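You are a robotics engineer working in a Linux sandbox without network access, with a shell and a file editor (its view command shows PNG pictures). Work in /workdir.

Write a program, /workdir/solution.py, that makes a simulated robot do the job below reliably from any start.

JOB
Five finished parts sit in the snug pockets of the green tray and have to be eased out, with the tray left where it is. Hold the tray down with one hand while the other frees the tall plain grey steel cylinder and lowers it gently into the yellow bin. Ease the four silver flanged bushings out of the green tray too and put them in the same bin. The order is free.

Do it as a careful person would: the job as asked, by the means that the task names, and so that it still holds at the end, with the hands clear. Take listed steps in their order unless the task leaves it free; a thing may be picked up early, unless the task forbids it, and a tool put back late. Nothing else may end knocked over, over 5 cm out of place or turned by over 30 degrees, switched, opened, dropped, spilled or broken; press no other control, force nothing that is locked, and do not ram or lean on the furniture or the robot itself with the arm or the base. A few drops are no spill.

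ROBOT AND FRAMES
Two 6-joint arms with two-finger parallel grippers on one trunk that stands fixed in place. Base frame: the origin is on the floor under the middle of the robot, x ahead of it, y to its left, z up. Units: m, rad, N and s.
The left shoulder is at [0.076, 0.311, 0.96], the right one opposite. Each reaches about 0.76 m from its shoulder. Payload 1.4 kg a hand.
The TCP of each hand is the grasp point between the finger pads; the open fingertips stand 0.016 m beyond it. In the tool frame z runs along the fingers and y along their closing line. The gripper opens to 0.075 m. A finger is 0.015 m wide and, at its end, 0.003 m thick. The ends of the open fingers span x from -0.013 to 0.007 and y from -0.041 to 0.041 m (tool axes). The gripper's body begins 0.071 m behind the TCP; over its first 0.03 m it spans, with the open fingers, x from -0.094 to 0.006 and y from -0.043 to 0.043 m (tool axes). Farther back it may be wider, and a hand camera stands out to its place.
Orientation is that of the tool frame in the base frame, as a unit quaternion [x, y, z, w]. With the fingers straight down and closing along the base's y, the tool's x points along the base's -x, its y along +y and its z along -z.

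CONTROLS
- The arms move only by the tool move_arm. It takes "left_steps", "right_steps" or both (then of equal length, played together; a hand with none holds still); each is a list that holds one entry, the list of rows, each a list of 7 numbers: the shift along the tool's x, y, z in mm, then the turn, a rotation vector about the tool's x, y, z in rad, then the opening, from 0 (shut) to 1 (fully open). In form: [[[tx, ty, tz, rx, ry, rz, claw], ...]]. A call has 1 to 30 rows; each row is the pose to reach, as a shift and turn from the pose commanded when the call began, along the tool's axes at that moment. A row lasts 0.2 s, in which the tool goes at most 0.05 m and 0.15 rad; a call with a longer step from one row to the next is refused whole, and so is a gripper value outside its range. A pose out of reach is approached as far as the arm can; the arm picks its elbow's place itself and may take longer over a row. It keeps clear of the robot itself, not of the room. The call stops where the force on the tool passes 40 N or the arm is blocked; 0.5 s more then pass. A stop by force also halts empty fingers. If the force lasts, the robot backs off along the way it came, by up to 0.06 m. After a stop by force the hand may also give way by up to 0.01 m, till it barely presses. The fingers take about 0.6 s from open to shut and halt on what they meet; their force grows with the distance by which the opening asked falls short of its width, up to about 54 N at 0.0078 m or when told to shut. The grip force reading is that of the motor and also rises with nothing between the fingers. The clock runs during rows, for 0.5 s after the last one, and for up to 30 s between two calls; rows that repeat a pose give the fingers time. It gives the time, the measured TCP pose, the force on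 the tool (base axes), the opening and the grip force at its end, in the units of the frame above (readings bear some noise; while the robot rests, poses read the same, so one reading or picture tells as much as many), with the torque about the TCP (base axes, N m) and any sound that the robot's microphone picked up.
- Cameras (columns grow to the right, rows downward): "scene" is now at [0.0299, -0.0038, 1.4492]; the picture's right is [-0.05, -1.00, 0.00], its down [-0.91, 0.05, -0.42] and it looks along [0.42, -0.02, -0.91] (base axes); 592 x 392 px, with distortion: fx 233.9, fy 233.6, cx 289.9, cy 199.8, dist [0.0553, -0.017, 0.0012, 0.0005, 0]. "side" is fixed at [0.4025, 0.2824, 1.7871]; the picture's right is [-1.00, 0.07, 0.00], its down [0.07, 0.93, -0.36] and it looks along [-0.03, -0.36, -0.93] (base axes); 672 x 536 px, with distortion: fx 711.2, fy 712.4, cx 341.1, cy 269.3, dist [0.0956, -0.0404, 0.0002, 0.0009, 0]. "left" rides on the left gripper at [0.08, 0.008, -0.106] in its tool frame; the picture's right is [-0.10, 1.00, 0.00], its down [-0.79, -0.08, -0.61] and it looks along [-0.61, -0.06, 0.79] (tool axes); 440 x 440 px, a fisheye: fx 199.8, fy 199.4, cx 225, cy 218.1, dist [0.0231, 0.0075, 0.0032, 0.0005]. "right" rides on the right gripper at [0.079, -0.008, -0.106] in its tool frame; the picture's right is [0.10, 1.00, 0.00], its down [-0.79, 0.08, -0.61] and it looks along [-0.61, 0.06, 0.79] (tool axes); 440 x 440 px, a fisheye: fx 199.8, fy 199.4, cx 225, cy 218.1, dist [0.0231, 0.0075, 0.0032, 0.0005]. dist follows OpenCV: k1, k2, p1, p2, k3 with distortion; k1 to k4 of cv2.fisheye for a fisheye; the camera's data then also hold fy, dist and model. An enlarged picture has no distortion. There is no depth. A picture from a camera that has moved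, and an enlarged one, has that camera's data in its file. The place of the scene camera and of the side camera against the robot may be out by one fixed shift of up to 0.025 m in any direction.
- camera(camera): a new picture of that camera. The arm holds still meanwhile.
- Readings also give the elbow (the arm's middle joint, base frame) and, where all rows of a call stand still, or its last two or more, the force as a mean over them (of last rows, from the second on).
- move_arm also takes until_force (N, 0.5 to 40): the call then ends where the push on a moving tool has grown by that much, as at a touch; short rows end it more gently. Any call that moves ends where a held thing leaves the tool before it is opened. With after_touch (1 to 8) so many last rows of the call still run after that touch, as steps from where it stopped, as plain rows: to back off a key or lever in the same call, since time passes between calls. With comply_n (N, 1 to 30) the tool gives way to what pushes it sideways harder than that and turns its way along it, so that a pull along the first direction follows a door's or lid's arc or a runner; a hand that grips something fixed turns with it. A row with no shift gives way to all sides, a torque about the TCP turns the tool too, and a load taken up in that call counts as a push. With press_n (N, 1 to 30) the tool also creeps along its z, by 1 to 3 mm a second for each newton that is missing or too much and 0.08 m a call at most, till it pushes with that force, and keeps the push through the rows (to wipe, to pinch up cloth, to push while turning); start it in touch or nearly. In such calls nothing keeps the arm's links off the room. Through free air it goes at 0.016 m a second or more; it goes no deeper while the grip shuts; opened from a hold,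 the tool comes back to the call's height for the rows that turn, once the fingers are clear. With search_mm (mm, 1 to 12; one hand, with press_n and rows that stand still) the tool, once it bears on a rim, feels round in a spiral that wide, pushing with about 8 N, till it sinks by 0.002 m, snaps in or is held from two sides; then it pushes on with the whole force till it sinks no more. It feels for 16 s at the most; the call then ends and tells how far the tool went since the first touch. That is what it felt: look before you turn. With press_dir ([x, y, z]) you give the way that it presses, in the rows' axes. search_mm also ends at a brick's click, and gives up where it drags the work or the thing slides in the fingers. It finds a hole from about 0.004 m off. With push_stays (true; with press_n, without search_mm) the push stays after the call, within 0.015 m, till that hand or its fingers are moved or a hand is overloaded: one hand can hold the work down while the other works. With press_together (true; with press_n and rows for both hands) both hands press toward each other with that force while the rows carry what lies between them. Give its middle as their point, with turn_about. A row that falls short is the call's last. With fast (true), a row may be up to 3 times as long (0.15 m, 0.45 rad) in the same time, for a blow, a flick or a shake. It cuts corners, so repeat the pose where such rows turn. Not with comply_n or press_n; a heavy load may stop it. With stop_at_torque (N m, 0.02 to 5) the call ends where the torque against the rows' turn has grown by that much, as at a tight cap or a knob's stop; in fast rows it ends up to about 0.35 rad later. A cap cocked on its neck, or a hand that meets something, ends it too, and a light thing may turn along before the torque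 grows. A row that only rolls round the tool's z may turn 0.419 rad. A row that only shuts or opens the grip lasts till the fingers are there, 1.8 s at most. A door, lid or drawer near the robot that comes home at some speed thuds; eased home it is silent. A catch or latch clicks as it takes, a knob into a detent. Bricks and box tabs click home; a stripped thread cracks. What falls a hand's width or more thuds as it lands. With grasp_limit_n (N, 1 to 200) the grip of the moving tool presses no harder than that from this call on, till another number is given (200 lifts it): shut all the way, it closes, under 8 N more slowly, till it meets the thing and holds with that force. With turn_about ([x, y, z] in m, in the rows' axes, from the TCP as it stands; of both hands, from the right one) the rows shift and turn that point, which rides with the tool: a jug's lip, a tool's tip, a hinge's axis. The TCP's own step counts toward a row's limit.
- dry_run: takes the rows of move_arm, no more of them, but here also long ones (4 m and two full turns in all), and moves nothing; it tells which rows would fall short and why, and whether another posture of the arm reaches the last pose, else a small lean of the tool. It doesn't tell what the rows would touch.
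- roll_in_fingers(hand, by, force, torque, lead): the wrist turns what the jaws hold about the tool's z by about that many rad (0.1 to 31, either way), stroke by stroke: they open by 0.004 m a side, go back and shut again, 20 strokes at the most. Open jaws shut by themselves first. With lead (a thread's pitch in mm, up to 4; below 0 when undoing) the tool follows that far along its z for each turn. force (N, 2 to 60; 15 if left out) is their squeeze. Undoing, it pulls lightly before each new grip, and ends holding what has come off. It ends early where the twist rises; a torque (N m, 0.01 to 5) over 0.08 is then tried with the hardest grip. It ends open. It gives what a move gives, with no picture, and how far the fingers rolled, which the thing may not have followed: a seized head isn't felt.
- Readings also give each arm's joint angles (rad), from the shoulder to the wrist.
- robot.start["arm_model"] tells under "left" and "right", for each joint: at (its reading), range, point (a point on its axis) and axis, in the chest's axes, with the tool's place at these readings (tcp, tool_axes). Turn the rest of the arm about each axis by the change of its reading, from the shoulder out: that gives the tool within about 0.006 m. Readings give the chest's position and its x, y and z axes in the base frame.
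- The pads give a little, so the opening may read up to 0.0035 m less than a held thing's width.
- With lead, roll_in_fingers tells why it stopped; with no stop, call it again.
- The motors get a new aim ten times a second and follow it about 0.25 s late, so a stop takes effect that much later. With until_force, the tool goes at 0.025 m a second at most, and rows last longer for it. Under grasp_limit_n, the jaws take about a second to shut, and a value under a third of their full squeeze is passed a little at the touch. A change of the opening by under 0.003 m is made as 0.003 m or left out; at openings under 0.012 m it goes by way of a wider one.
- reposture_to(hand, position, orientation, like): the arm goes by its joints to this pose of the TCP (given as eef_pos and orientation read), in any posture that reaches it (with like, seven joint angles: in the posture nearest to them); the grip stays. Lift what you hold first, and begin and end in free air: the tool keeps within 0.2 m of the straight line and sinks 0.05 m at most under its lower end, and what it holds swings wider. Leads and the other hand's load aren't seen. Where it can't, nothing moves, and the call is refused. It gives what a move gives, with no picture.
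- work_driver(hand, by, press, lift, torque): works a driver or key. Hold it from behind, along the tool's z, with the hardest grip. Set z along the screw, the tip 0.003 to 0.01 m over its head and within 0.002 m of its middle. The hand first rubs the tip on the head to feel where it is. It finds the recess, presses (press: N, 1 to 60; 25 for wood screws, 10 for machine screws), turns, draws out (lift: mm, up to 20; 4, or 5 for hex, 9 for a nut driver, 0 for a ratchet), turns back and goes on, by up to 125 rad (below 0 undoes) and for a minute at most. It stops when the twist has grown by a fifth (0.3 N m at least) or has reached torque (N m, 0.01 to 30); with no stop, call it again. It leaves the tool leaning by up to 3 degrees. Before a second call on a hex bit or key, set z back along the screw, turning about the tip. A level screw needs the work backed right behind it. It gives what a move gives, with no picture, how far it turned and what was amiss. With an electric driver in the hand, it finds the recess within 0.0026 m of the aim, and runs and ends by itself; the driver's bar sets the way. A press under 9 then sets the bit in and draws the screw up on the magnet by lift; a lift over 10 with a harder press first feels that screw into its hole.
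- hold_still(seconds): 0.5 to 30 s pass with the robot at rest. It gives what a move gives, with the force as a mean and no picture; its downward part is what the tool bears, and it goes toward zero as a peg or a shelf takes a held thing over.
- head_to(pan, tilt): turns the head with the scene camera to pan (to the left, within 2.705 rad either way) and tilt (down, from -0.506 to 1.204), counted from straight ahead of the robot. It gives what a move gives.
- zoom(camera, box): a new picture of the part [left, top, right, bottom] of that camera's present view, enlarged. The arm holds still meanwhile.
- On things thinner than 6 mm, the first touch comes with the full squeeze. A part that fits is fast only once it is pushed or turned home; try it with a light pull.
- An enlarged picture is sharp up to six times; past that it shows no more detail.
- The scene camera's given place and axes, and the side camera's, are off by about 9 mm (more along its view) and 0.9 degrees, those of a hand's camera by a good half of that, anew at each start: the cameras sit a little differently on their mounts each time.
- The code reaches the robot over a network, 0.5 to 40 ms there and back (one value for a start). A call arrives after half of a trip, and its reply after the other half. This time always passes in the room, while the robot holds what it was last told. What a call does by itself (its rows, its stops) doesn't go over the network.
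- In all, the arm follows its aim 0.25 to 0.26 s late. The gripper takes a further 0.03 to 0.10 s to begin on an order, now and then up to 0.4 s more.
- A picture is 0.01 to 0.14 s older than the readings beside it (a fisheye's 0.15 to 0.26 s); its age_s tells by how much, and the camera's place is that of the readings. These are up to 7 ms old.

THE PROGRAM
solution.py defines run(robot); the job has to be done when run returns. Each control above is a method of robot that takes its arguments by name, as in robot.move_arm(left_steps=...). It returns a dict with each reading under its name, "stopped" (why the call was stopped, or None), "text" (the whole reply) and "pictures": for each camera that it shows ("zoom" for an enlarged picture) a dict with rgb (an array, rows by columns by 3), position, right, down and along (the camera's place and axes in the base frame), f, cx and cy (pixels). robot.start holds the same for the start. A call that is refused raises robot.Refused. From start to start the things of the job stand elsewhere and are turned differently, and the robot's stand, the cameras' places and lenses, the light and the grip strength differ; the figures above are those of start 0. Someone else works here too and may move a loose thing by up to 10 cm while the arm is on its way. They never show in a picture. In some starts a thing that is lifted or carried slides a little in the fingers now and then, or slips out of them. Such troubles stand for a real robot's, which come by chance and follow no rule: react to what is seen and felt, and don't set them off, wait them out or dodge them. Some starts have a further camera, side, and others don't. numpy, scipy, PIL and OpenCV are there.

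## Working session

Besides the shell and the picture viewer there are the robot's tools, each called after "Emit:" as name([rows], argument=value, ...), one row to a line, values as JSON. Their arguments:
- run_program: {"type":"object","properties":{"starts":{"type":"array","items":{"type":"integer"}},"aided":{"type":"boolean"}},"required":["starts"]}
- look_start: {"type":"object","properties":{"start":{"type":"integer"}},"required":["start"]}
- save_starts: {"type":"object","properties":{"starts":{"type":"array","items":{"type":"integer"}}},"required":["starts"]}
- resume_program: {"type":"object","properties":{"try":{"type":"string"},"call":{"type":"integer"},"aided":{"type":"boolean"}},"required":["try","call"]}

Start 0 reads:
t: 0.0
left_eef_pos: [0.2555, 0.468, 1.0301]
left_orientation: [-0.002, 1.0, 0.006, -0.001]
left_contact_force: [0.6, 0.3, 0.2]
left_moment: [0.0, 0.0, 0.01]
left_finger_gap: 0.075
left_grasp_force: 0.0
left_joint angles: [-0.606, 0.087, 0.0, 1.534, 1.513, 1.581, -0.602]
left_elbow: [0.096, 0.325, 1.2229]
right_eef_pos: [0.2504, -0.1112, 1.0314]
right_orientation: [-0.001, 1.0, 0.0, 0.004]
right_contact_force: [0.4, 0.0, 0.2]
right_moment: [0.0, -0.02, -0.02]
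right_finger_gap: 0.075
right_grasp_force: 0.1
right_joint angles: [0.681, 0.122, 0.0, 1.489, 1.524, 1.576, 0.679]
right_elbow: [0.1012, -0.2672, 1.222]
chest position: [-0.0001, -0.0001, 0.96]
chest axes: [[1.0, -0.0002, 0.0], [0.0002, 1.0, 0.0], [0.0, 0.0, 1.0]]
head pan, tilt: [-0.051, 1.141]
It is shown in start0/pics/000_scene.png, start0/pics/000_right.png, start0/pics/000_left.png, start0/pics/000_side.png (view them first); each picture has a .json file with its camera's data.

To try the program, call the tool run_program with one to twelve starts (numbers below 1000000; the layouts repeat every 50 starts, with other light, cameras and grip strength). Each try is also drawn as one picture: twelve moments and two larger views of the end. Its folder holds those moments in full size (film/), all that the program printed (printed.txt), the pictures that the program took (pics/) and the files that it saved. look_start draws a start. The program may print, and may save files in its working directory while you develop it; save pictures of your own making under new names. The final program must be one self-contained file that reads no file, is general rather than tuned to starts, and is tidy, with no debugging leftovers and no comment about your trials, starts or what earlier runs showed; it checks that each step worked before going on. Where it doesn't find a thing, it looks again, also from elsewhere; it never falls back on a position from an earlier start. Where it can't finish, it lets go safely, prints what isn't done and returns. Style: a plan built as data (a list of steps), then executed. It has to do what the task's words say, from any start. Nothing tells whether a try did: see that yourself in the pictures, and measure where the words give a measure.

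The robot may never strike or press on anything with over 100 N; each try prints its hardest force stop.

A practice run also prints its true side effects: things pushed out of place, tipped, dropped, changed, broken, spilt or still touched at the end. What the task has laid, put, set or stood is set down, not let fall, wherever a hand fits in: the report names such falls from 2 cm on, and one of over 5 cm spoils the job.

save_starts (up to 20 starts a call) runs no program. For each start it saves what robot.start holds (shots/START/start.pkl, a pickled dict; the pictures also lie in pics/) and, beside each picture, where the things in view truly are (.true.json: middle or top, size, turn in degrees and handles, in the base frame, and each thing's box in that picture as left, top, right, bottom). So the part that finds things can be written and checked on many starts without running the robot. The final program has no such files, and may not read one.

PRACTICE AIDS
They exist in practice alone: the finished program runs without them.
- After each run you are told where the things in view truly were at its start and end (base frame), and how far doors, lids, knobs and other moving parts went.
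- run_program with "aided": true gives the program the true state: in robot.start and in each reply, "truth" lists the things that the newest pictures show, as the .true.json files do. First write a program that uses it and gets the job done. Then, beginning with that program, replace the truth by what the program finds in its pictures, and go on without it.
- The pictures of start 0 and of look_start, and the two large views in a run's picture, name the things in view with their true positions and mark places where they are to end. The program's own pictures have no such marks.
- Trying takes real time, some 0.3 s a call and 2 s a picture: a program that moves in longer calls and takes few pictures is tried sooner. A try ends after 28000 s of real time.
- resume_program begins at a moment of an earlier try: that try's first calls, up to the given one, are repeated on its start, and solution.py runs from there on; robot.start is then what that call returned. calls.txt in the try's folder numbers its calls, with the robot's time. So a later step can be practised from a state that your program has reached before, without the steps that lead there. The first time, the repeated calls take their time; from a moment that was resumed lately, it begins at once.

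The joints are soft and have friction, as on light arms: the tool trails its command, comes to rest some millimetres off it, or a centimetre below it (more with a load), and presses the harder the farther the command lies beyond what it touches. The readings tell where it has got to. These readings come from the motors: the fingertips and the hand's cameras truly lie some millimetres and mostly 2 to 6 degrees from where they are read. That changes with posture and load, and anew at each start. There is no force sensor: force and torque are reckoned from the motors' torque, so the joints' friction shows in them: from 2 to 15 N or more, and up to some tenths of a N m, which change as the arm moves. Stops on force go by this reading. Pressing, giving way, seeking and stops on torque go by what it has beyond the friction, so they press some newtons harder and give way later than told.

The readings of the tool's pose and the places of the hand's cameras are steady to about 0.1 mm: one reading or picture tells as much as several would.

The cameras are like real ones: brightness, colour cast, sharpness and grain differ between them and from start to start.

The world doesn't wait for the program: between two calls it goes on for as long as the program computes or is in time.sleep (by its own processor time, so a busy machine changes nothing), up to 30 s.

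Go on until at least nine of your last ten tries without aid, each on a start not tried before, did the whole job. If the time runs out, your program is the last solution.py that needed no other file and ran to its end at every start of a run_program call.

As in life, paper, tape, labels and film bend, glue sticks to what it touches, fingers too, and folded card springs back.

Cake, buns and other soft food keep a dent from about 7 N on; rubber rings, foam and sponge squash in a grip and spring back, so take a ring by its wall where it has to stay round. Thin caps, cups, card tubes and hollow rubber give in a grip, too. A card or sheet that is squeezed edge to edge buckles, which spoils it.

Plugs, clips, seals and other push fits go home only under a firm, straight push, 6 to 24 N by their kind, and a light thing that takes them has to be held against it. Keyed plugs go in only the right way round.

```bash
cd /workdir; ls -laR . | head -50; for f in start0/pics/*.json; do echo $f; cat $f; echo; done; nproc; free -g; python3 -V; pip list 2>/dev/null
```

```text
.:
total 16
drwxr-xr-x  4 agent agent 4096 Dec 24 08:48 .
drwxr-xr-x 22 root  root  4096 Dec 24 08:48 ..
drwxr-xr-x  2 agent agent 4096 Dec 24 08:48 pics
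drwxr-xr-x  3 agent agent 4096 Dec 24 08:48 start0

./pics:
total 8
drwxr-xr-x 2 agent agent 4096 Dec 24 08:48 .
drwxr-xr-x 4 agent agent 4096 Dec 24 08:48 ..

./start0:
total 12
drwxr-xr-x 3 agent agent 4096 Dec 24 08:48 .
drwxr-xr-x 4 agent agent 4096 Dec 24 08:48 ..
drwxr-xr-x 2 agent agent 4096 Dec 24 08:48 pics

./start0/pics:
total 1396
drwxr-xr-x 2 agent agent   4096 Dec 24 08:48 .
drwxr-xr-x 3 agent agent   4096 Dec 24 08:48 ..
-rw-r--r-- 1 agent agent    273 Jan  1  1970 000_left.json
-rw-r--r-- 1 agent agent 267329 Jan  1  1970 000_left.png
-rw-r--r-- 1 agent agent    274 Jan  1  1970 000_right.json
-rw-r--r-- 1 agent agent 242813 Jan  1  1970 000_right.png
-rw-r--r-- 1 agent agent    276 Jan  1  1970 000_scene.json
-rw-r--r-- 1 agent agent 382062 Jan  1  1970 000_scene.png
-rw-r--r-- 1 agent agent    276 Jan  1  1970 000_side.json
-rw-r--r-- 1 agent agent 501865 Jan  1  1970 000_side.png
start0/pics/000_left.json
{"position": [0.1758, 0.4738, 1.1364], "right": [0.0925, 0.9956, 0.0114], "down": [0.7885, -0.0802, 0.6098], "along": [0.608, -0.0475, -0.7925], "f": 199.8, "cx": 225.0, "cy": 218.1, "fy": 199.4, "dist": [0.0231, 0.0075, 0.0032, 0.0005], "model": "fisheye", "age_s": 0.255}
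start0/pics/000_right.json
{"position": [0.1697, -0.1191, 1.1374], "right": [-0.1004, 0.995, -0.0017], "down": [0.7819, 0.0799, 0.6182], "along": [0.6151, 0.0608, -0.7861], "f": 199.8, "cx": 225.0, "cy": 218.1, "fy": 199.4, "dist": [0.0231, 0.0075, 0.0032, 0.0005], "model": "fisheye", "age_s": 0.237}
start0/pics/000_scene.json
{"position": [0.0299, -0.0038, 1.4492], "right": [-0.0504, -0.9987, 0.0], "down": [-0.9078, 0.0458, -0.4169], "along": [0.4164, -0.021, -0.9089], "f": 233.9, "cx": 289.9, "cy": 199.8, "fy": 233.6, "dist": [0.0553, -0.017, 0.0012, 0.0005, 0], "model": "radial", "age_s": 0.096}
start0/pics/000_side.json
{"position": [0.4025, 0.2824, 1.7871], "right": [-0.9973, 0.0728, 0.0], "down": [0.0679, 0.9307, -0.3595], "along": [-0.0262, -0.3585, -0.9332], "f": 711.2, "cx": 341.1, "cy": 269.3, "fy": 712.4, "dist": [0.0956, -0.0404, 0.0002, 0.0009, 0], "model": "radial", "age_s": 0.092}
2
               total        used        free      shared  buff/cache   available
Mem:               3           0           3           0           0           3
Swap:              0           0           0
Python 3.13.15
```

View /workdir/start0/pics/000_scene.png

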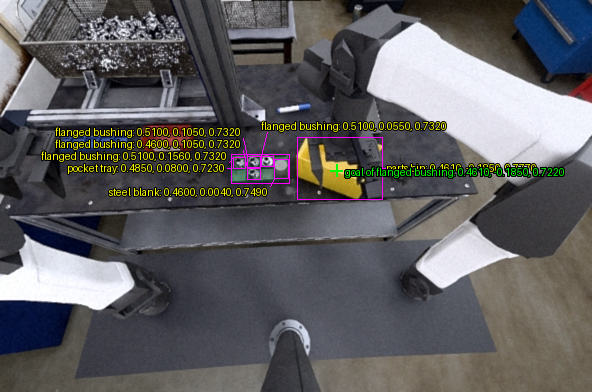

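View /workdir/start0/pics/000_right.png

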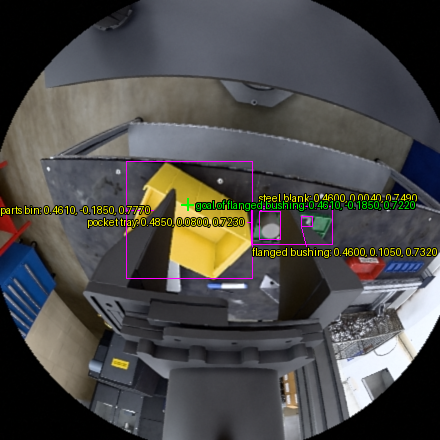

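View /workdir/start0/pics/000_left.png

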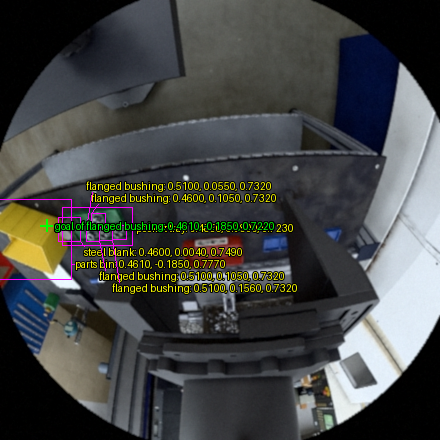

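View /workdir/start0/pics/000_side.png

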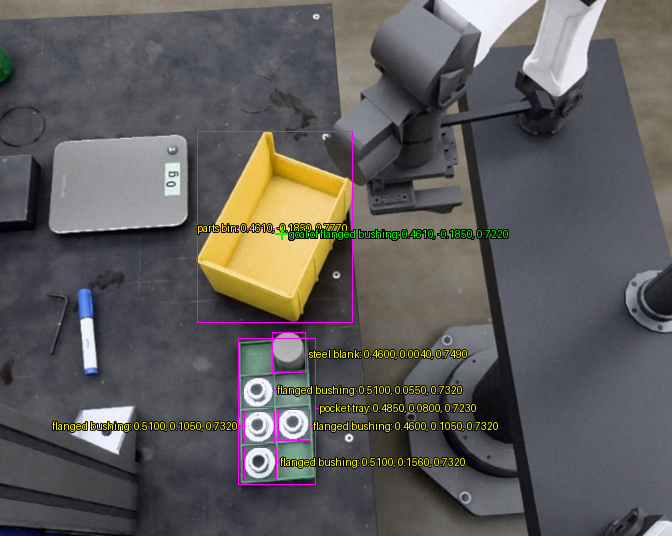

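Emit:
save_starts(starts=[0,1,2,3,4,5,6,7,8,9,10,11,12,13,14,15,16,17,18,19])

```text
shots/0: start.pkl, pics/000_scene.true.json, pics/000_right.true.json, pics/000_left.true.json, pics/000_side.true.json
shots/1: start.pkl, pics/000_scene.true.json, pics/000_right.true.json, pics/000_left.true.json, pics/000_side.true.json
shots/2: start.pkl, pics/000_scene.true.json, pics/000_right.true.json, pics/000_left.true.json, pics/000_side.true.json
shots/3: start.pkl, pics/000_scene.true.json, pics/000_right.true.json, pics/000_left.true.json, pics/000_side.true.json
shots/4: start.pkl, pics/000_scene.true.json, pics/000_right.true.json, pics/000_left.true.json, pics/000_side.true.json
shots/5: start.pkl, pics/000_scene.true.json, pics/000_right.true.json, pics/000_left.true.json, pics/000_side.true.json
shots/6: start.pkl, pics/000_scene.true.json, pics/000_right.true.json, pics/000_left.true.json, pics/000_side.true.json
shots/7: start.pkl, pics/000_scene.true.json, pics/000_right.true.json, pics/000_left.true.json, pics/000_side.true.json
shots/8: start.pkl, pics/000_scene.true.json, pics/000_right.true.json, pics/000_left.true.json, pics/000_side.true.json
shots/9: start.pkl, pics/000_scene.true.json, pics/000_right.true.json, pics/000_left.true.json, pics/000_side.true.json
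shots/10: start.pkl, pics/000_scene.true.json, pics/000_right.true.json, pics/000_left.true.json, pics/000_side.true.json
shots/11: start.pkl, pics/000_scene.true.json, pics/000_right.true.json, pics/000_left.true.json, pics/000_side.true.json
shots/12: start.pkl, pics/000_scene.true.json, pics/000_right.true.json, pics/000_left.true.json, pics/000_side.true.json
shots/13: start.pkl, pics/000_scene.true.json, pics/000_right.true.json, pics/000_left.true.json, pics/000_side.true.json
shots/14: start.pkl, pics/000_scene.true.json, pics/000_right.true.json, pics/000_left.true.json, pics/000_side.true.json
shots/15: start.pkl, pics/000_scene.true.json, pics/000_right.true.json, pics/000_left.true.json, pics/000_side.true.json
shots/16: start.pkl, pics/000_scene.true.json, pics/000_right.true.json, pics/000_left.true.json, pics/000_side.true.json
shots/17: start.pkl, pics/000_scene.true.json, pics/000_right.true.json, pics/000_left.true.json, pics/000_side.true.json
shots/18: start.pkl, pics/000_scene.true.json, pics/000_right.true.json, pics/000_left.true.json, pics/000_side.true.json
shots/19: start.pkl, pics/000_scene.true.json, pics/000_right.true.json, pics/000_left.true.json, pics/000_side.true.json
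```

```bash
cd /workdir; ls shots/0 shots/0/pics; cat shots/0/pics/000_side.true.json; echo; python3 -c "
import pickle
s=pickle.load(open('shots/0/start.pkl','rb'))
for k,v in s.items():
    if k=='pictures':
        for c,p in v.items(): print(c,{kk:(vv if kk!='rgb' else vv.shape) for kk,vv in p.items()})
    else: print(k,repr(v))
import numpy,scipy,cv2,PIL
print(numpy.__version__,scipy.__version__,cv2.__version__,PIL.__version__)
"; python3 -c "import torch"; python3 -c "import matplotlib"; python3 -c "import sklearn"; which gcc g++ cc; python3 -c "
import pkgutil; print([m.name for m in pkgutil.iter_modules() if 'site-packages' in str(m.module_finder)])"
```

```text
shots/0:
pics
start.pkl

shots/0/pics:
000_left.json
000_left.png
000_left.true.json
000_right.json
000_right.png
000_right.true.json
000_scene.json
000_scene.png
000_scene.true.json
000_side.json
000_side.png
000_side.true.json
{"time_s": 0.0, "things": [{"name": "pocket tray", "centre": [0.485, 0.08, 0.723], "size": [0.205, 0.104, 0.016], "yaw": -90.0, "tilt": 0, "foot_top_z": [0.715, 0.731], "box": [238, 338, 315, 484]}, {"name": "steel blank", "centre": [0.46, 0.004, 0.749], "size": [0.045, 0.045, 0.06], "yaw": -90.0, "tilt": 0, "foot_top_z": [0.719, 0.779], "box": [272, 332, 305, 372]}, {"name": "parts bin", "centre": [0.461, -0.185, 0.777], "size": [0.15, 0.235, 0.125], "yaw": -27.0, "tilt": 0, "foot_top_z": [0.715, 0.84], "handles": [[0.409, -0.287, 0.78]], "box": [197, 131, 352, 322]}, {"name": "flanged bushing", "centre": [0.46, 0.105, 0.732], "size": [0.044, 0.044, 0.026], "yaw": -90.0, "tilt": 0, "foot_top_z": [0.719, 0.745], "box": [278, 409, 309, 440]}, {"name": "flanged bushing", "centre": [0.51, 0.105, 0.732], "size": [0.044, 0.044, 0.026], "yaw": -90.0, "tilt": 0, "foot_top_z": [0.719,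 0.745], "box": [244, 411, 274, 443]}, {"name": "flanged bushing", "centre": [0.51, 0.055, 0.732], "size": [0.044, 0.044, 0.026], "yaw": -90.0, "tilt": 0, "foot_top_z": [0.719, 0.745], "box": [243, 377, 273, 407]}, {"name": "flanged bushing", "centre": [0.51, 0.156, 0.732], "size": [0.044, 0.044, 0.026], "yaw": -90.0, "tilt": 0, "foot_top_z": [0.719, 0.745], "box": [244, 447, 276, 479]}]}
stopped None
text 't: 0.0\nleft_eef_pos: [0.2555, 0.468, 1.0301]\nleft_orientation: [-0.002, 1.0, 0.006, -0.001]\nleft_contact_force: [0.6, 0.3, 0.2]\nleft_moment: [0.0, 0.0, 0.01]\nleft_finger_gap: 0.075\nleft_grasp_force: 0.0\nleft_joint angles: [-0.606, 0.087, 0.0, 1.534, 1.513, 1.581, -0.602]\nleft_elbow: [0.096, 0.325, 1.2229]\nright_eef_pos: [0.2504, -0.1112, 1.0314]\nright_orientation: [-0.001, 1.0, 0.0, 0.004]\nright_contact_force: [0.4, 0.0, 0.2]\nright_moment: [0.0, -0.02, -0.02]\nright_finger_gap: 0.075\nright_grasp_force: 0.1\nright_joint angles: [0.681, 0.122, 0.0, 1.489, 1.524, 1.576, 0.679]\nright_elbow: [0.1012, -0.2672, 1.222]\nchest position: [-0.0001, -0.0001, 0.96]\nchest axes: [[1.0, -0.0002, 0.0], [0.0002, 1.0, 0.0], [0.0, 0.0, 1.0]]\nhead pan, tilt: [-0.051, 1.141]'
t 0.0
left_eef_pos [0.2555, 0.468, 1.0301]
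left_orientation [-0.002, 1.0, 0.006, -0.001]
left_contact_force [0.6, 0.3, 0.2]
left_moment [0.0, 0.0, 0.01]
left_finger_gap 0.075
left_grasp_force 0.0
left_joint angles [-0.606, 0.087, 0.0, 1.534, 1.513, 1.581, -0.602]
left_elbow [0.096, 0.325, 1.2229]
right_eef_pos [0.2504, -0.1112, 1.0314]
right_orientation [-0.001, 1.0, 0.0, 0.004]
right_contact_force [0.4, 0.0, 0.2]
right_moment [0.0, -0.02, -0.02]
right_finger_gap 0.075
right_grasp_force 0.1
right_joint angles [0.681, 0.122, 0.0, 1.489, 1.524, 1.576, 0.679]
right_elbow [0.1012, -0.2672, 1.222]
chest position [-0.0001, -0.0001, 0.96]
chest axes [[1.0, -0.0002, 0.0], [0.0002, 1.0, 0.0], [0.0, 0.0, 1.0]]
head pan, tilt [-0.051, 1.141]
scene {'position': array([ 0.0299, -0.0038,  1.4492]), 'right': array([-0.0504, -0.9987,  0.    ]), 'down': array([-0.9078,  0.0458, -0.4169]), 'along': array([ 0.4164, -0.021 , -0.9089]), 'f': 233.9, 'cx': 289.9, 'cy': 199.8, 'fy': 233.6, 'dist': array([ 0.0553, -0.017 ,  0.0012,  0.0005,  0.    ]), 'model': 'radial', 'age_s': 0.096, 'rgb': (392, 592, 3)}
right {'position': array([ 0.1697, -0.1191,  1.1374]), 'right': array([-0.1004,  0.995 , -0.0017]), 'down': array([0.7819, 0.0799, 0.6182]), 'along': array([ 0.6151,  0.0608, -0.7861]), 'f': 199.8, 'cx': 225.0, 'cy': 218.1, 'fy': 199.4, 'dist': array([0.0231, 0.0075, 0.0032, 0.0005]), 'model': 'fisheye', 'age_s': 0.237, 'rgb': (440, 440, 3)}
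left {'position': array([0.1758, 0.4738, 1.1364]), 'right': array([0.0925, 0.9956, 0.0114]), 'down': array([ 0.7885, -0.0802,  0.6098]), 'along': array([ 0.608 , -0.0475, -0.7925]), 'f': 199.8, 'cx': 225.0, 'cy': 218.1, 'fy': 199.4, 'dist': array([0.0231, 0.0075, 0.0032, 0.0005]), 'model': 'fisheye', 'age_s': 0.255, 'rgb': (440, 440, 3)}
side {'position': array([0.4025, 0.2824, 1.7871]), 'right': array([-0.9973,  0.0728,  0.    ]), 'down': array([ 0.0679,  0.9307, -0.3595]), 'along': array([-0.0262, -0.3585, -0.9332]), 'f': 711.2, 'cx': 341.1, 'cy': 269.3, 'fy': 712.4, 'dist': array([ 0.0956, -0.0404,  0.0002,  0.0009,  0.    ]), 'model': 'radial', 'age_s': 0.092, 'rgb': (536, 672, 3)}
arm_model {'left': {'at': [-0.60598, 0.08796, 0.0, 1.53484, 1.51233, 1.58162, -0.60214], 'range': [[-2.58309, 3.01942], [-1.53589, 2.05949], [0.0, 0.0], [0.03491, 3.05433], [-1.53589, 1.53589], [0.03491, 3.10669], [-2.05949, 2.05949]], 'point': [[0.06, 0.3, -0.0409], [0.0765, 0.3114, 0.0], [0.0765, 0.3114, 0.0], [0.0955, 0.3246, 0.263], [0.2992, 0.4657, 0.3101], [0.332, 0.4885, 0.2364], [0.2995, 0.4664, 0.2008]], 'axis': [[0.0, 0.0, -1.0], [-0.5695, 0.822, 0.0], [0.0, 0.0, 0.0], [-0.5695, 0.822, 0.0], [-0.5695, 0.822, 0.0], [0.8219, 0.5695, 0.0063], [0.001, -0.0125, 0.9999]], 'slides': [False, False, False, False, False, False, False], 'tcp': [0.2554, 0.4679, 0.0699], 'tool_axes': [[-1.0, -0.0039, 0.0009], [-0.0039, 0.9999, 0.0125], [-0.001, 0.0125, -0.9999]]}, 'right': {'at': [0.68138, 0.1227, 0.0, 1.48824, 1.52385, 1.57638, 0.67963], 'range': [[-2.58309, 3.01942], [-1.53589, 2.05949], [0.0, 0.0], [0.03491, 3.05433], [-1.53589, 1.53589], [0.03491, 3.10669], [-2.05949, 2.05949]], 'point': [[0.06, -0.3, -0.0409], [0.0755, -0.2874, 0.0], [0.0755, -0.2874, 0.0], [0.1006, -0.267, 0.262], [0.2926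, -0.1113, 0.3121], [0.3237, -0.0862, 0.2384], [0.2933, -0.111, 0.2028]], 'axis': [[0.0, 0.0, 1.0], [-0.6298, 0.7767, 0.0], [0.0, 0.0, 0.0], [-0.6298, 0.7767, 0.0], [-0.6298, 0.7767, 0.0], [-0.7767, -0.6298, -0.0067], [0.0087, -0.0001, -1.0]], 'slides': [False, False, False, False, False, False, False], 'tcp': [0.2505, -0.1111, 0.0714], 'tool_axes': [[-1.0, -0.0018, -0.0087], [-0.0018, 1.0, -0.0001], [0.0087, -0.0001, -1.0]]}}
2.3.5 1.16.1 4.12.0 12.3.0
['OpenGL', 'PIL', 'absl', 'etils', 'fsspec', 'glfw', 'importlib_resources', 'mujoco', 'numpy', 'scipy', 'typing_extensions', 'zipp']Traceback (most recent call last):
  File "<string>", line 1, in <module>
    import torch
ModuleNotFoundError: No module named 'torch'
Traceback (most recent call last):
  File "<string>", line 1, in <module>
    import matplotlib
ModuleNotFoundError: No module named 'matplotlib'
Traceback (most recent call last):
  File "<string>", line 1, in <module>
    import sklearn
ModuleNotFoundError: No module named 'sklearn'
which: no gcc in (/usr/local/sbin:/usr/local/bin:/usr/sbin:/usr/bin:/sbin:/bin)
which: no g++ in (/usr/local/sbin:/usr/local/bin:/usr/sbin:/usr/bin:/sbin:/bin)
which: no cc in (/usr/local/sbin:/usr/local/bin:/usr/sbin:/usr/bin:/sbin:/bin)
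```

```bash
cd /workdir; mkdir -p dev view; cat > dev/common.py <<'E'
import pickle, json, glob, os, numpy as np, cv2
from PIL import Image
def load(s):
    st=pickle.load(open(f'/workdir/shots/{s}/start.pkl','rb'))
    th={}
    for f in glob.glob(f'/workdir/shots/{s}/pics/*.true.json'):
        for t in json.load(open(f))['things']:
            th[(t['name'],tuple(t.get('centre',t.get('top',[]))))]=t
    return st,list(th.values())
def save(name,img):
    Image.fromarray(np.clip(img,0,255).astype(np.uint8)).save('/workdir/view/'+name+'.png')
def grid(imgs,cols):
    h=max(i.shape[0] for i in imgs);w=max(i.shape[1] for i in imgs)
    rows=(len(imgs)+cols-1)//cols
    out=np.zeros((rows*h,cols*w,3),np.uint8)
    for k,i in enumerate(imgs):
        if i.ndim==2: i=np.dstack([i]*3)
        r,c=divmod(k,cols); out[r*h:r*h+i.shape[0],c*w:c*w+i.shape[1]]=np.clip(i,0,255)
    return out
def label(img,t):
    img=np.ascontiguousarray(img).copy(); cv2.putText(img,str(t),(4,18),0,0.6,(255,0,255),2); return img
E
cd dev; python3 -c "
from common import *
ims=[]
for s in range(20):
    st,th=load(s)
    print('==',s,list(st['pictures']),st['left_eef_pos'],st['right_eef_pos'],st['head pan, tilt'],st['chest position'],st['pictures']['scene']['position'])
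    for t in sorted(th,key=lambda t:t['name']): print('  ',t['name'],t['centre'],t['size'],t['yaw'],t['foot_top_z'],t.get('handles',''))
    ims.append(label(st['pictures']['scene']['rgb'],s))
save('a',grid(ims[:9],3));save('b',grid(ims[9:18],3))
"
```

```text
== 0 ['scene', 'right', 'left', 'side'] [0.2555, 0.468, 1.0301] [0.2504, -0.1112, 1.0314] [-0.051, 1.141] [-0.0001, -0.0001, 0.96] [ 0.0299 -0.0038  1.4492]
   flanged bushing [0.46, 0.105, 0.732] [0.044, 0.044, 0.026] -90.0 [0.719, 0.745] 
   flanged bushing [0.51, 0.105, 0.732] [0.044, 0.044, 0.026] -90.0 [0.719, 0.745] 
   flanged bushing [0.51, 0.055, 0.732] [0.044, 0.044, 0.026] -90.0 [0.719, 0.745] 
   flanged bushing [0.51, 0.156, 0.732] [0.044, 0.044, 0.026] -90.0 [0.719, 0.745] 
   parts bin [0.461, -0.185, 0.777] [0.15, 0.235, 0.125] -27.0 [0.715, 0.84] [[0.409, -0.287, 0.78]]
   pocket tray [0.485, 0.08, 0.723] [0.205, 0.104, 0.016] -90.0 [0.715, 0.731] 
   steel blank [0.46, 0.004, 0.749] [0.045, 0.045, 0.06] -90.0 [0.719, 0.779] 
== 1 ['scene', 'right', 'left', 'side'] [0.2629, 0.4596, 1.0296] [0.2547, -0.1031, 1.0313] [-0.382, 1.016] [0.0001, 0.0001, 0.9599] [ 0.0361 -0.0331  1.4595]
   flanged bushing [0.402, 0.105, 0.732] [0.044, 0.044, 0.026] -90.0 [0.719, 0.745] 
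   flanged bushing [0.452, 0.105, 0.732] [0.044, 0.044, 0.026] -90.0 [0.719, 0.745] 
   flanged bushing [0.452, 0.055, 0.732] [0.044, 0.044, 0.026] -90.0 [0.719, 0.745] 
   flanged bushing [0.452, 0.156, 0.732] [0.044, 0.044, 0.026] -90.0 [0.719, 0.745] 
   parts bin [0.396, -0.267, 0.777] [0.15, 0.235, 0.125] 73.0 [0.715, 0.84] [[0.505, -0.3, 0.78]]
   pocket tray [0.427, 0.08, 0.723] [0.205, 0.104, 0.016] -90.0 [0.715, 0.731] 
   reject tray [0.564, 0.42, 0.735] [0.17, 0.09, 0.04] -90.0 [0.715, 0.755] 
   steel blank [0.402, 0.004, 0.749] [0.045, 0.045, 0.06] -90.0 [0.719, 0.779] 
== 2 ['scene', 'right', 'left', 'side'] [0.2631, 0.4598, 1.0288] [0.2968, -0.1539, 1.0304] [-0.375, 1.072] [0.0001, 0.0001, 0.9602] [ 0.0313 -0.0305  1.4547]
   flanged bushing [0.448, 0.105, 0.732] [0.044, 0.044, 0.026] -90.0 [0.719, 0.745] 
   flanged bushing [0.498, 0.105, 0.732] [0.044, 0.044, 0.026] -90.0 [0.719, 0.745] 
   flanged bushing [0.498, 0.055, 0.732] [0.044, 0.044, 0.026] -90.0 [0.719, 0.745] 
   flanged bushing [0.498, 0.156, 0.732] [0.044, 0.044, 0.026] -90.0 [0.719, 0.745] 
   parts bin [0.451, -0.27, 0.777] [0.15, 0.235, 0.125] 32.0 [0.715, 0.84] [[0.511, -0.367, 0.78]]
   pocket tray [0.473, 0.08, 0.723] [0.205, 0.104, 0.016] -90.0 [0.715, 0.731] 
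   steel blank [0.448, 0.004, 0.749] [0.045, 0.045, 0.06] -90.0 [0.719, 0.779] 
== 3 ['scene', 'right', 'left', 'side'] [0.2564, 0.0951, 1.03] [0.2961, -0.1544, 1.0304] [-0.386, 0.881] [0.0, 0.0, 0.9599] [ 0.0472 -0.0378  1.4723]
   flanged bushing [0.506, 0.055, 0.732] [0.044, 0.044, 0.026] -90.0 [0.719, 0.745] 
   flanged bushing [0.556, 0.055, 0.732] [0.044, 0.044, 0.026] -90.0 [0.719, 0.745] 
   flanged bushing [0.556, 0.005, 0.732] [0.044, 0.044, 0.026] -90.0 [0.719, 0.745] 
   flanged bushing [0.556, 0.106, 0.732] [0.044, 0.044, 0.026] -90.0 [0.719, 0.745] 
   parts bin [0.514, -0.375, 0.777] [0.15, 0.235, 0.125] 92.0 [0.715, 0.84] [[0.628, -0.371, 0.78]]
   pocket tray [0.531, 0.03, 0.723] [0.205, 0.104, 0.016] -90.0 [0.715, 0.731] 
   steel blank [0.506, -0.046, 0.749] [0.045, 0.045, 0.06] -90.0 [0.719, 0.779] 
== 4 ['scene', 'right', 'left', 'side'] [0.3216, 0.2307, 1.031] [0.3979, -0.2993, 0.8848] [-0.023, 0.962] [-0.0, 0.0002, 0.9599] [ 0.0476 -0.0021  1.4645]
   bench scale [0.775, -0.26, 0.724] [0.17, 0.22, 0.018] -90.0 [0.715, 0.733] Traceback (most recent call last):
  File "<string>", line 7, in <module>
    for t in sorted(th,key=lambda t:t['name']): print('  ',t['name'],t['centre'],t['size'],t['yaw'],t['foot_top_z'],t.get('handles',''))
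                                                                                 ~^^^^^^^^
KeyError: 'size'
```

View /workdir/view/a.png

```text
The path /workdir/view/a.png does not exist. Please provide a valid path.
```

```bash
cd /workdir/dev; cat > lst.py <<'E'
import sys
from common import *
ims=[]
for s in range(int(sys.argv[1]),int(sys.argv[2])):
    st,th=load(s)
    print('==',s,len(st['pictures']),st['left_eef_pos'],st['right_eef_pos'],st['head pan, tilt'],st['chest position'][2])
    print('    bush',[t['centre'][:2] for t in th if 'bushing' in t['name']])
    for t in sorted(th,key=lambda t:t['name']):
        if 'bushing' in t['name']: continue
        if 'size' in t: print('   ',t['name'],t['centre'],t['size'],t['yaw'],end=';')
        else: print('   ',{k:v for k,v in t.items() if k!='box'},end=';')
    print()
    ims.append(label(st['pictures']['scene']['rgb'],s))
save('a',grid(ims[:9],3));save('b',grid(ims[9:],3))
E
python3 lst.py 0 20 | tail -n +13
```

```text
== 4 4 [0.3216, 0.2307, 1.031] [0.3979, -0.2993, 0.8848] [-0.023, 0.962] 0.9599
    bush [[0.545, 0.2], [0.595, 0.2], [0.595, 0.15], [0.595, 0.251]]
    bench scale [0.775, -0.26, 0.724] [0.17, 0.22, 0.018] -90.0;    {'name': 'bench scale tare button', 'centre': [0.689, -0.315, 0.734], 'handles': [[0.689, -0.315, 0.736]], 'moves': 'slides', 'axis': [0.0, 0.0, -1.0], 'now': -0.0, 'shut_open': [0.0, 0.002]};    parts bin [0.525, -0.176, 0.777] [0.15, 0.235, 0.125] -93.0;    pocket tray [0.57, 0.175, 0.723] [0.205, 0.104, 0.016] -90.0;    steel blank [0.545, 0.099, 0.749] [0.045, 0.045, 0.06] -90.0;
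== 5 4 [0.2914, 0.1641, 1.0315] [0.2542, -0.0974, 1.0312] [-0.185, 1.124] 0.9598
    bush [[0.452, 0.155], [0.502, 0.155], [0.502, 0.105], [0.502, 0.206]]
    parts bin [0.464, -0.166, 0.777] [0.15, 0.235, 0.125] -72.0;    pocket tray [0.477, 0.13, 0.723] [0.205, 0.104, 0.016] -90.0;    steel blank [0.452, 0.054, 0.749] [0.045, 0.045, 0.06] -90.0;
== 6 4 [0.2468, 0.1165, 1.0312] [0.2441, -0.1219, 1.0309] [-0.054, 0.874] 0.9599
    bush [[0.545, 0.095], [0.595, 0.095], [0.595, 0.045], [0.595, 0.146]]
    parts bin [0.497, -0.228, 0.777] [0.15, 0.235, 0.125] 154.0;    pocket tray [0.57, 0.07, 0.723] [0.205, 0.104, 0.016] -90.0;    steel blank [0.545, -0.006, 0.749] [0.045, 0.045, 0.06] -90.0;
== 7 4 [0.2461, 0.115, 1.0314] [0.2521, -0.1057, 1.0312] [-0.473, 1.079] 0.96
    bush [[0.462, 0.105], [0.512, 0.105], [0.512, 0.055], [0.512, 0.156]]
    parts bin [0.451, -0.293, 0.777] [0.15, 0.235, 0.125] -114.0;    pocket tray [0.487, 0.08, 0.723] [0.205, 0.104, 0.016] -90.0;    steel blank [0.462, 0.004, 0.749] [0.045, 0.045, 0.06] -90.0;
== 8 4 [0.2551, 0.4678, 1.0302] [0.2533, -0.1029, 1.0308] [0.056, 0.951] 0.96
    bush [[0.445, 0.125], [0.495, 0.125], [0.495, 0.075], [0.495, 0.176]]
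    parts bin [0.414, -0.249, 0.777] [0.15, 0.235, 0.125] 104.0;    pocket tray [0.47, 0.1, 0.723] [0.205, 0.104, 0.016] -90.0;    steel blank [0.445, 0.024, 0.749] [0.045, 0.045, 0.06] -90.0;
== 9 4 [0.3074, 0.3012, 1.0304] [0.2764, -0.1853, 1.0309] [-0.463, 0.826] 0.9601
    bush [[0.545, 0.051], [0.595, 0.051], [0.595, 0.001], [0.595, 0.102]]
    parts bin [0.522, -0.364, 0.777] [0.15, 0.235, 0.125] -100.0;    pocket tray [0.57, 0.026, 0.723] [0.205, 0.104, 0.016] -90.0;    steel blank [0.545, -0.05, 0.749] [0.045, 0.045, 0.06] -90.0;
== 10 4 [0.2079, 0.505, 1.0309] [0.3982, -0.3009, 0.885] [-0.126, 1.161] 0.9599
    bush [[0.545, 0.27], [0.595, 0.27], [0.595, 0.22], [0.595, 0.321]]
    bench scale [0.775, -0.26, 0.724] [0.17, 0.22, 0.018] -90.0;    {'name': 'bench scale tare button', 'centre': [0.689, -0.315, 0.734], 'handles': [[0.689, -0.315, 0.736]], 'moves': 'slides', 'axis': [0.0, 0.0, -1.0], 'now': -0.0, 'shut_open': [0.0, 0.002]};    parts bin [0.491, -0.125, 0.777] [0.15, 0.235, 0.125] 23.0;    pocket tray [0.57, 0.245, 0.723] [0.205, 0.104, 0.016] -90.0;    steel blank [0.545, 0.169, 0.749] [0.045, 0.045, 0.06] -90.0;
== 11 4 [0.2529, 0.1003, 1.0314] [0.3968, -0.3028, 0.8846] [-0.419, 1.122] 0.96
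    bush [[0.445, 0.104], [0.495, 0.104], [0.495, 0.054], [0.495, 0.155]]
    bench scale [0.675, -0.36, 0.724] [0.17, 0.22, 0.018] -90.0;    {'name': 'gauge lifting lever', 'centre': [0.835, -0.393, 0.9], 'handles': [[0.81, -0.396, 0.9]], 'moves': 'turns', 'axis': [0.0, -1.0, 0.0], 'pivot': [0.88, -0.39, 0.9], 'now': 0.0, 'shut_open': [0.0, 60.0]};    parts bin [0.396, -0.214, 0.777] [0.15, 0.235, 0.125] 84.0;    pocket tray [0.47, 0.079, 0.723] [0.205, 0.104, 0.016] -90.0;    steel blank [0.445, 0.003, 0.749] [0.045, 0.045, 0.06] -90.0;
== 12 4 [0.283, 0.4347, 1.0309] [0.398, -0.3027, 0.8846] [0.565, 0.932] 0.9601
    bush [[0.266, 0.363], [0.302, 0.398], [0.338, 0.363], [0.266, 0.434]]
    marker pen [0.599, 0.462, 0.724] [0.135, 0.02, 0.018] -37.0;    parts bin [0.506, 0.064, 0.777] [0.15, 0.235, 0.125] -45.0;    pocket tray [0.302, 0.363, 0.723] [0.205, 0.104, 0.016] -45.0;    reject tray [0.158, 0.7, 0.735] [0.17, 0.09, 0.04] -45.0;    steel blank [0.338, 0.291, 0.749] [0.045, 0.045, 0.06] -45.0;
== 13 4 [0.2875, 0.2712, 1.0315] [0.3953, -0.3007, 0.885] [0.18, 1.058] 0.9601
    bush [[0.495, 0.262], [0.545, 0.262], [0.545, 0.212], [0.545, 0.313]]
    bench scale [0.725, -0.26, 0.724] [0.17, 0.22, 0.018] -90.0;    {'name': 'bench scale tare button', 'centre': [0.639, -0.315, 0.734], 'handles': [[0.639, -0.315, 0.736]], 'moves': 'slides', 'axis': [0.0, 0.0, -1.0], 'now': -0.0, 'shut_open': [0.0, 0.002]};    parts bin [0.461, -0.146, 0.777] [0.15, 0.235, 0.125] -17.0;    pocket tray [0.52, 0.237, 0.723] [0.205, 0.104, 0.016] -90.0;    steel blank [0.495, 0.161, 0.749] [0.045, 0.045, 0.06] -90.0;
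== 14 4 [0.2566, 0.4661, 1.0271] [0.2545, -0.1014, 1.0303] [-0.361, 0.944] 0.9599
    bush [[0.495, 0.147], [0.545, 0.147], [0.545, 0.097], [0.545, 0.198]]
    parts bin [0.494, -0.321, 0.777] [0.15, 0.235, 0.125] 173.0;    pocket tray [0.52, 0.122, 0.723] [0.205, 0.104, 0.016] -90.0;    steel blank [0.495, 0.046, 0.749] [0.045, 0.045, 0.06] -90.0;
== 15 4 [0.3064, 0.3004, 1.0305] [0.285, -0.1749, 1.0308] [-0.302, 0.815] 0.9597
    bush [[0.495, 0.077], [0.545, 0.077], [0.545, 0.027], [0.545, 0.128]]
    parts bin [0.502, -0.359, 0.777] [0.15, 0.235, 0.125] -171.0;    pocket tray [0.52, 0.052, 0.723] [0.205, 0.104, 0.016] -90.0;    steel blank [0.495, -0.024, 0.749] [0.045, 0.045, 0.06] -90.0;
== 16 4 [0.2855, 0.2716, 1.0308] [0.3971, -0.3024, 0.8843] [0.199, 0.951] 0.9601
    bush [[0.495, 0.239], [0.545, 0.239], [0.545, 0.189], [0.545, 0.29]]
    bench scale [0.725, -0.26, 0.724] [0.17, 0.22, 0.018] -90.0;    {'name': 'bench scale tare button', 'centre': [0.639, -0.315, 0.734], 'handles': [[0.639, -0.315, 0.736]], 'moves': 'slides', 'axis': [0.0, 0.0, -1.0], 'now': -0.0, 'shut_open': [0.0, 0.002]};    parts bin [0.553, -0.052, 0.777] [0.15, 0.235, 0.125] 87.0;    pocket tray [0.52, 0.214, 0.723] [0.205, 0.104, 0.016] -90.0;    steel blank [0.495, 0.138, 0.749] [0.045, 0.045, 0.06] -90.0;
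== 17 4 [0.3062, 0.3002, 1.0308] [0.3186, -0.2319, 1.0307] [-0.41, 0.834] 0.96
    bush [[0.495, 0.025], [0.545, 0.025], [0.545, -0.025], [0.545, 0.076]]
    parts bin [0.462, -0.439, 0.777] [0.15, 0.235, 0.125] -90.0;    pocket tray [0.52, 0.0, 0.723] [0.205, 0.104, 0.016] -90.0;    steel blank [0.495, -0.076, 0.749] [0.045, 0.045, 0.06] -90.0;
== 18 4 [0.3251, 0.2225, 1.0304] [0.3967, -0.3002, 0.8844] [-0.052, 0.942] 0.9599
    bush [[0.495, 0.188], [0.545, 0.188], [0.545, 0.138], [0.545, 0.239]]
    bench scale [0.725, -0.26, 0.724] [0.17, 0.22, 0.018] -90.0;    {'name': 'bench scale tare button', 'centre': [0.639, -0.315, 0.734], 'handles': [[0.639, -0.315, 0.736]], 'moves': 'slides', 'axis': [0.0, 0.0, -1.0], 'now': -0.0, 'shut_open': [0.0, 0.002]};    parts bin [0.477, -0.215, 0.777] [0.15, 0.235, 0.125] 170.0;    pocket tray [0.52, 0.163, 0.723] [0.205, 0.104, 0.016] -90.0;    steel blank [0.495, 0.087, 0.749] [0.045, 0.045, 0.06] -90.0;
== 19 4 [0.246, 0.1189, 1.0309] [0.253, -0.1043, 1.0309] [-0.26, 0.791] 0.9601
    bush [[0.545, 0.073], [0.595, 0.073], [0.595, 0.023], [0.595, 0.124]]
    parts bin [0.537, -0.205, 0.777] [0.15, 0.235, 0.125] -10.0;    pocket tray [0.57, 0.048, 0.723] [0.205, 0.104, 0.016] -90.0;    steel blank [0.545, -0.028, 0.749] [0.045, 0.045, 0.06] -90.0;
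```

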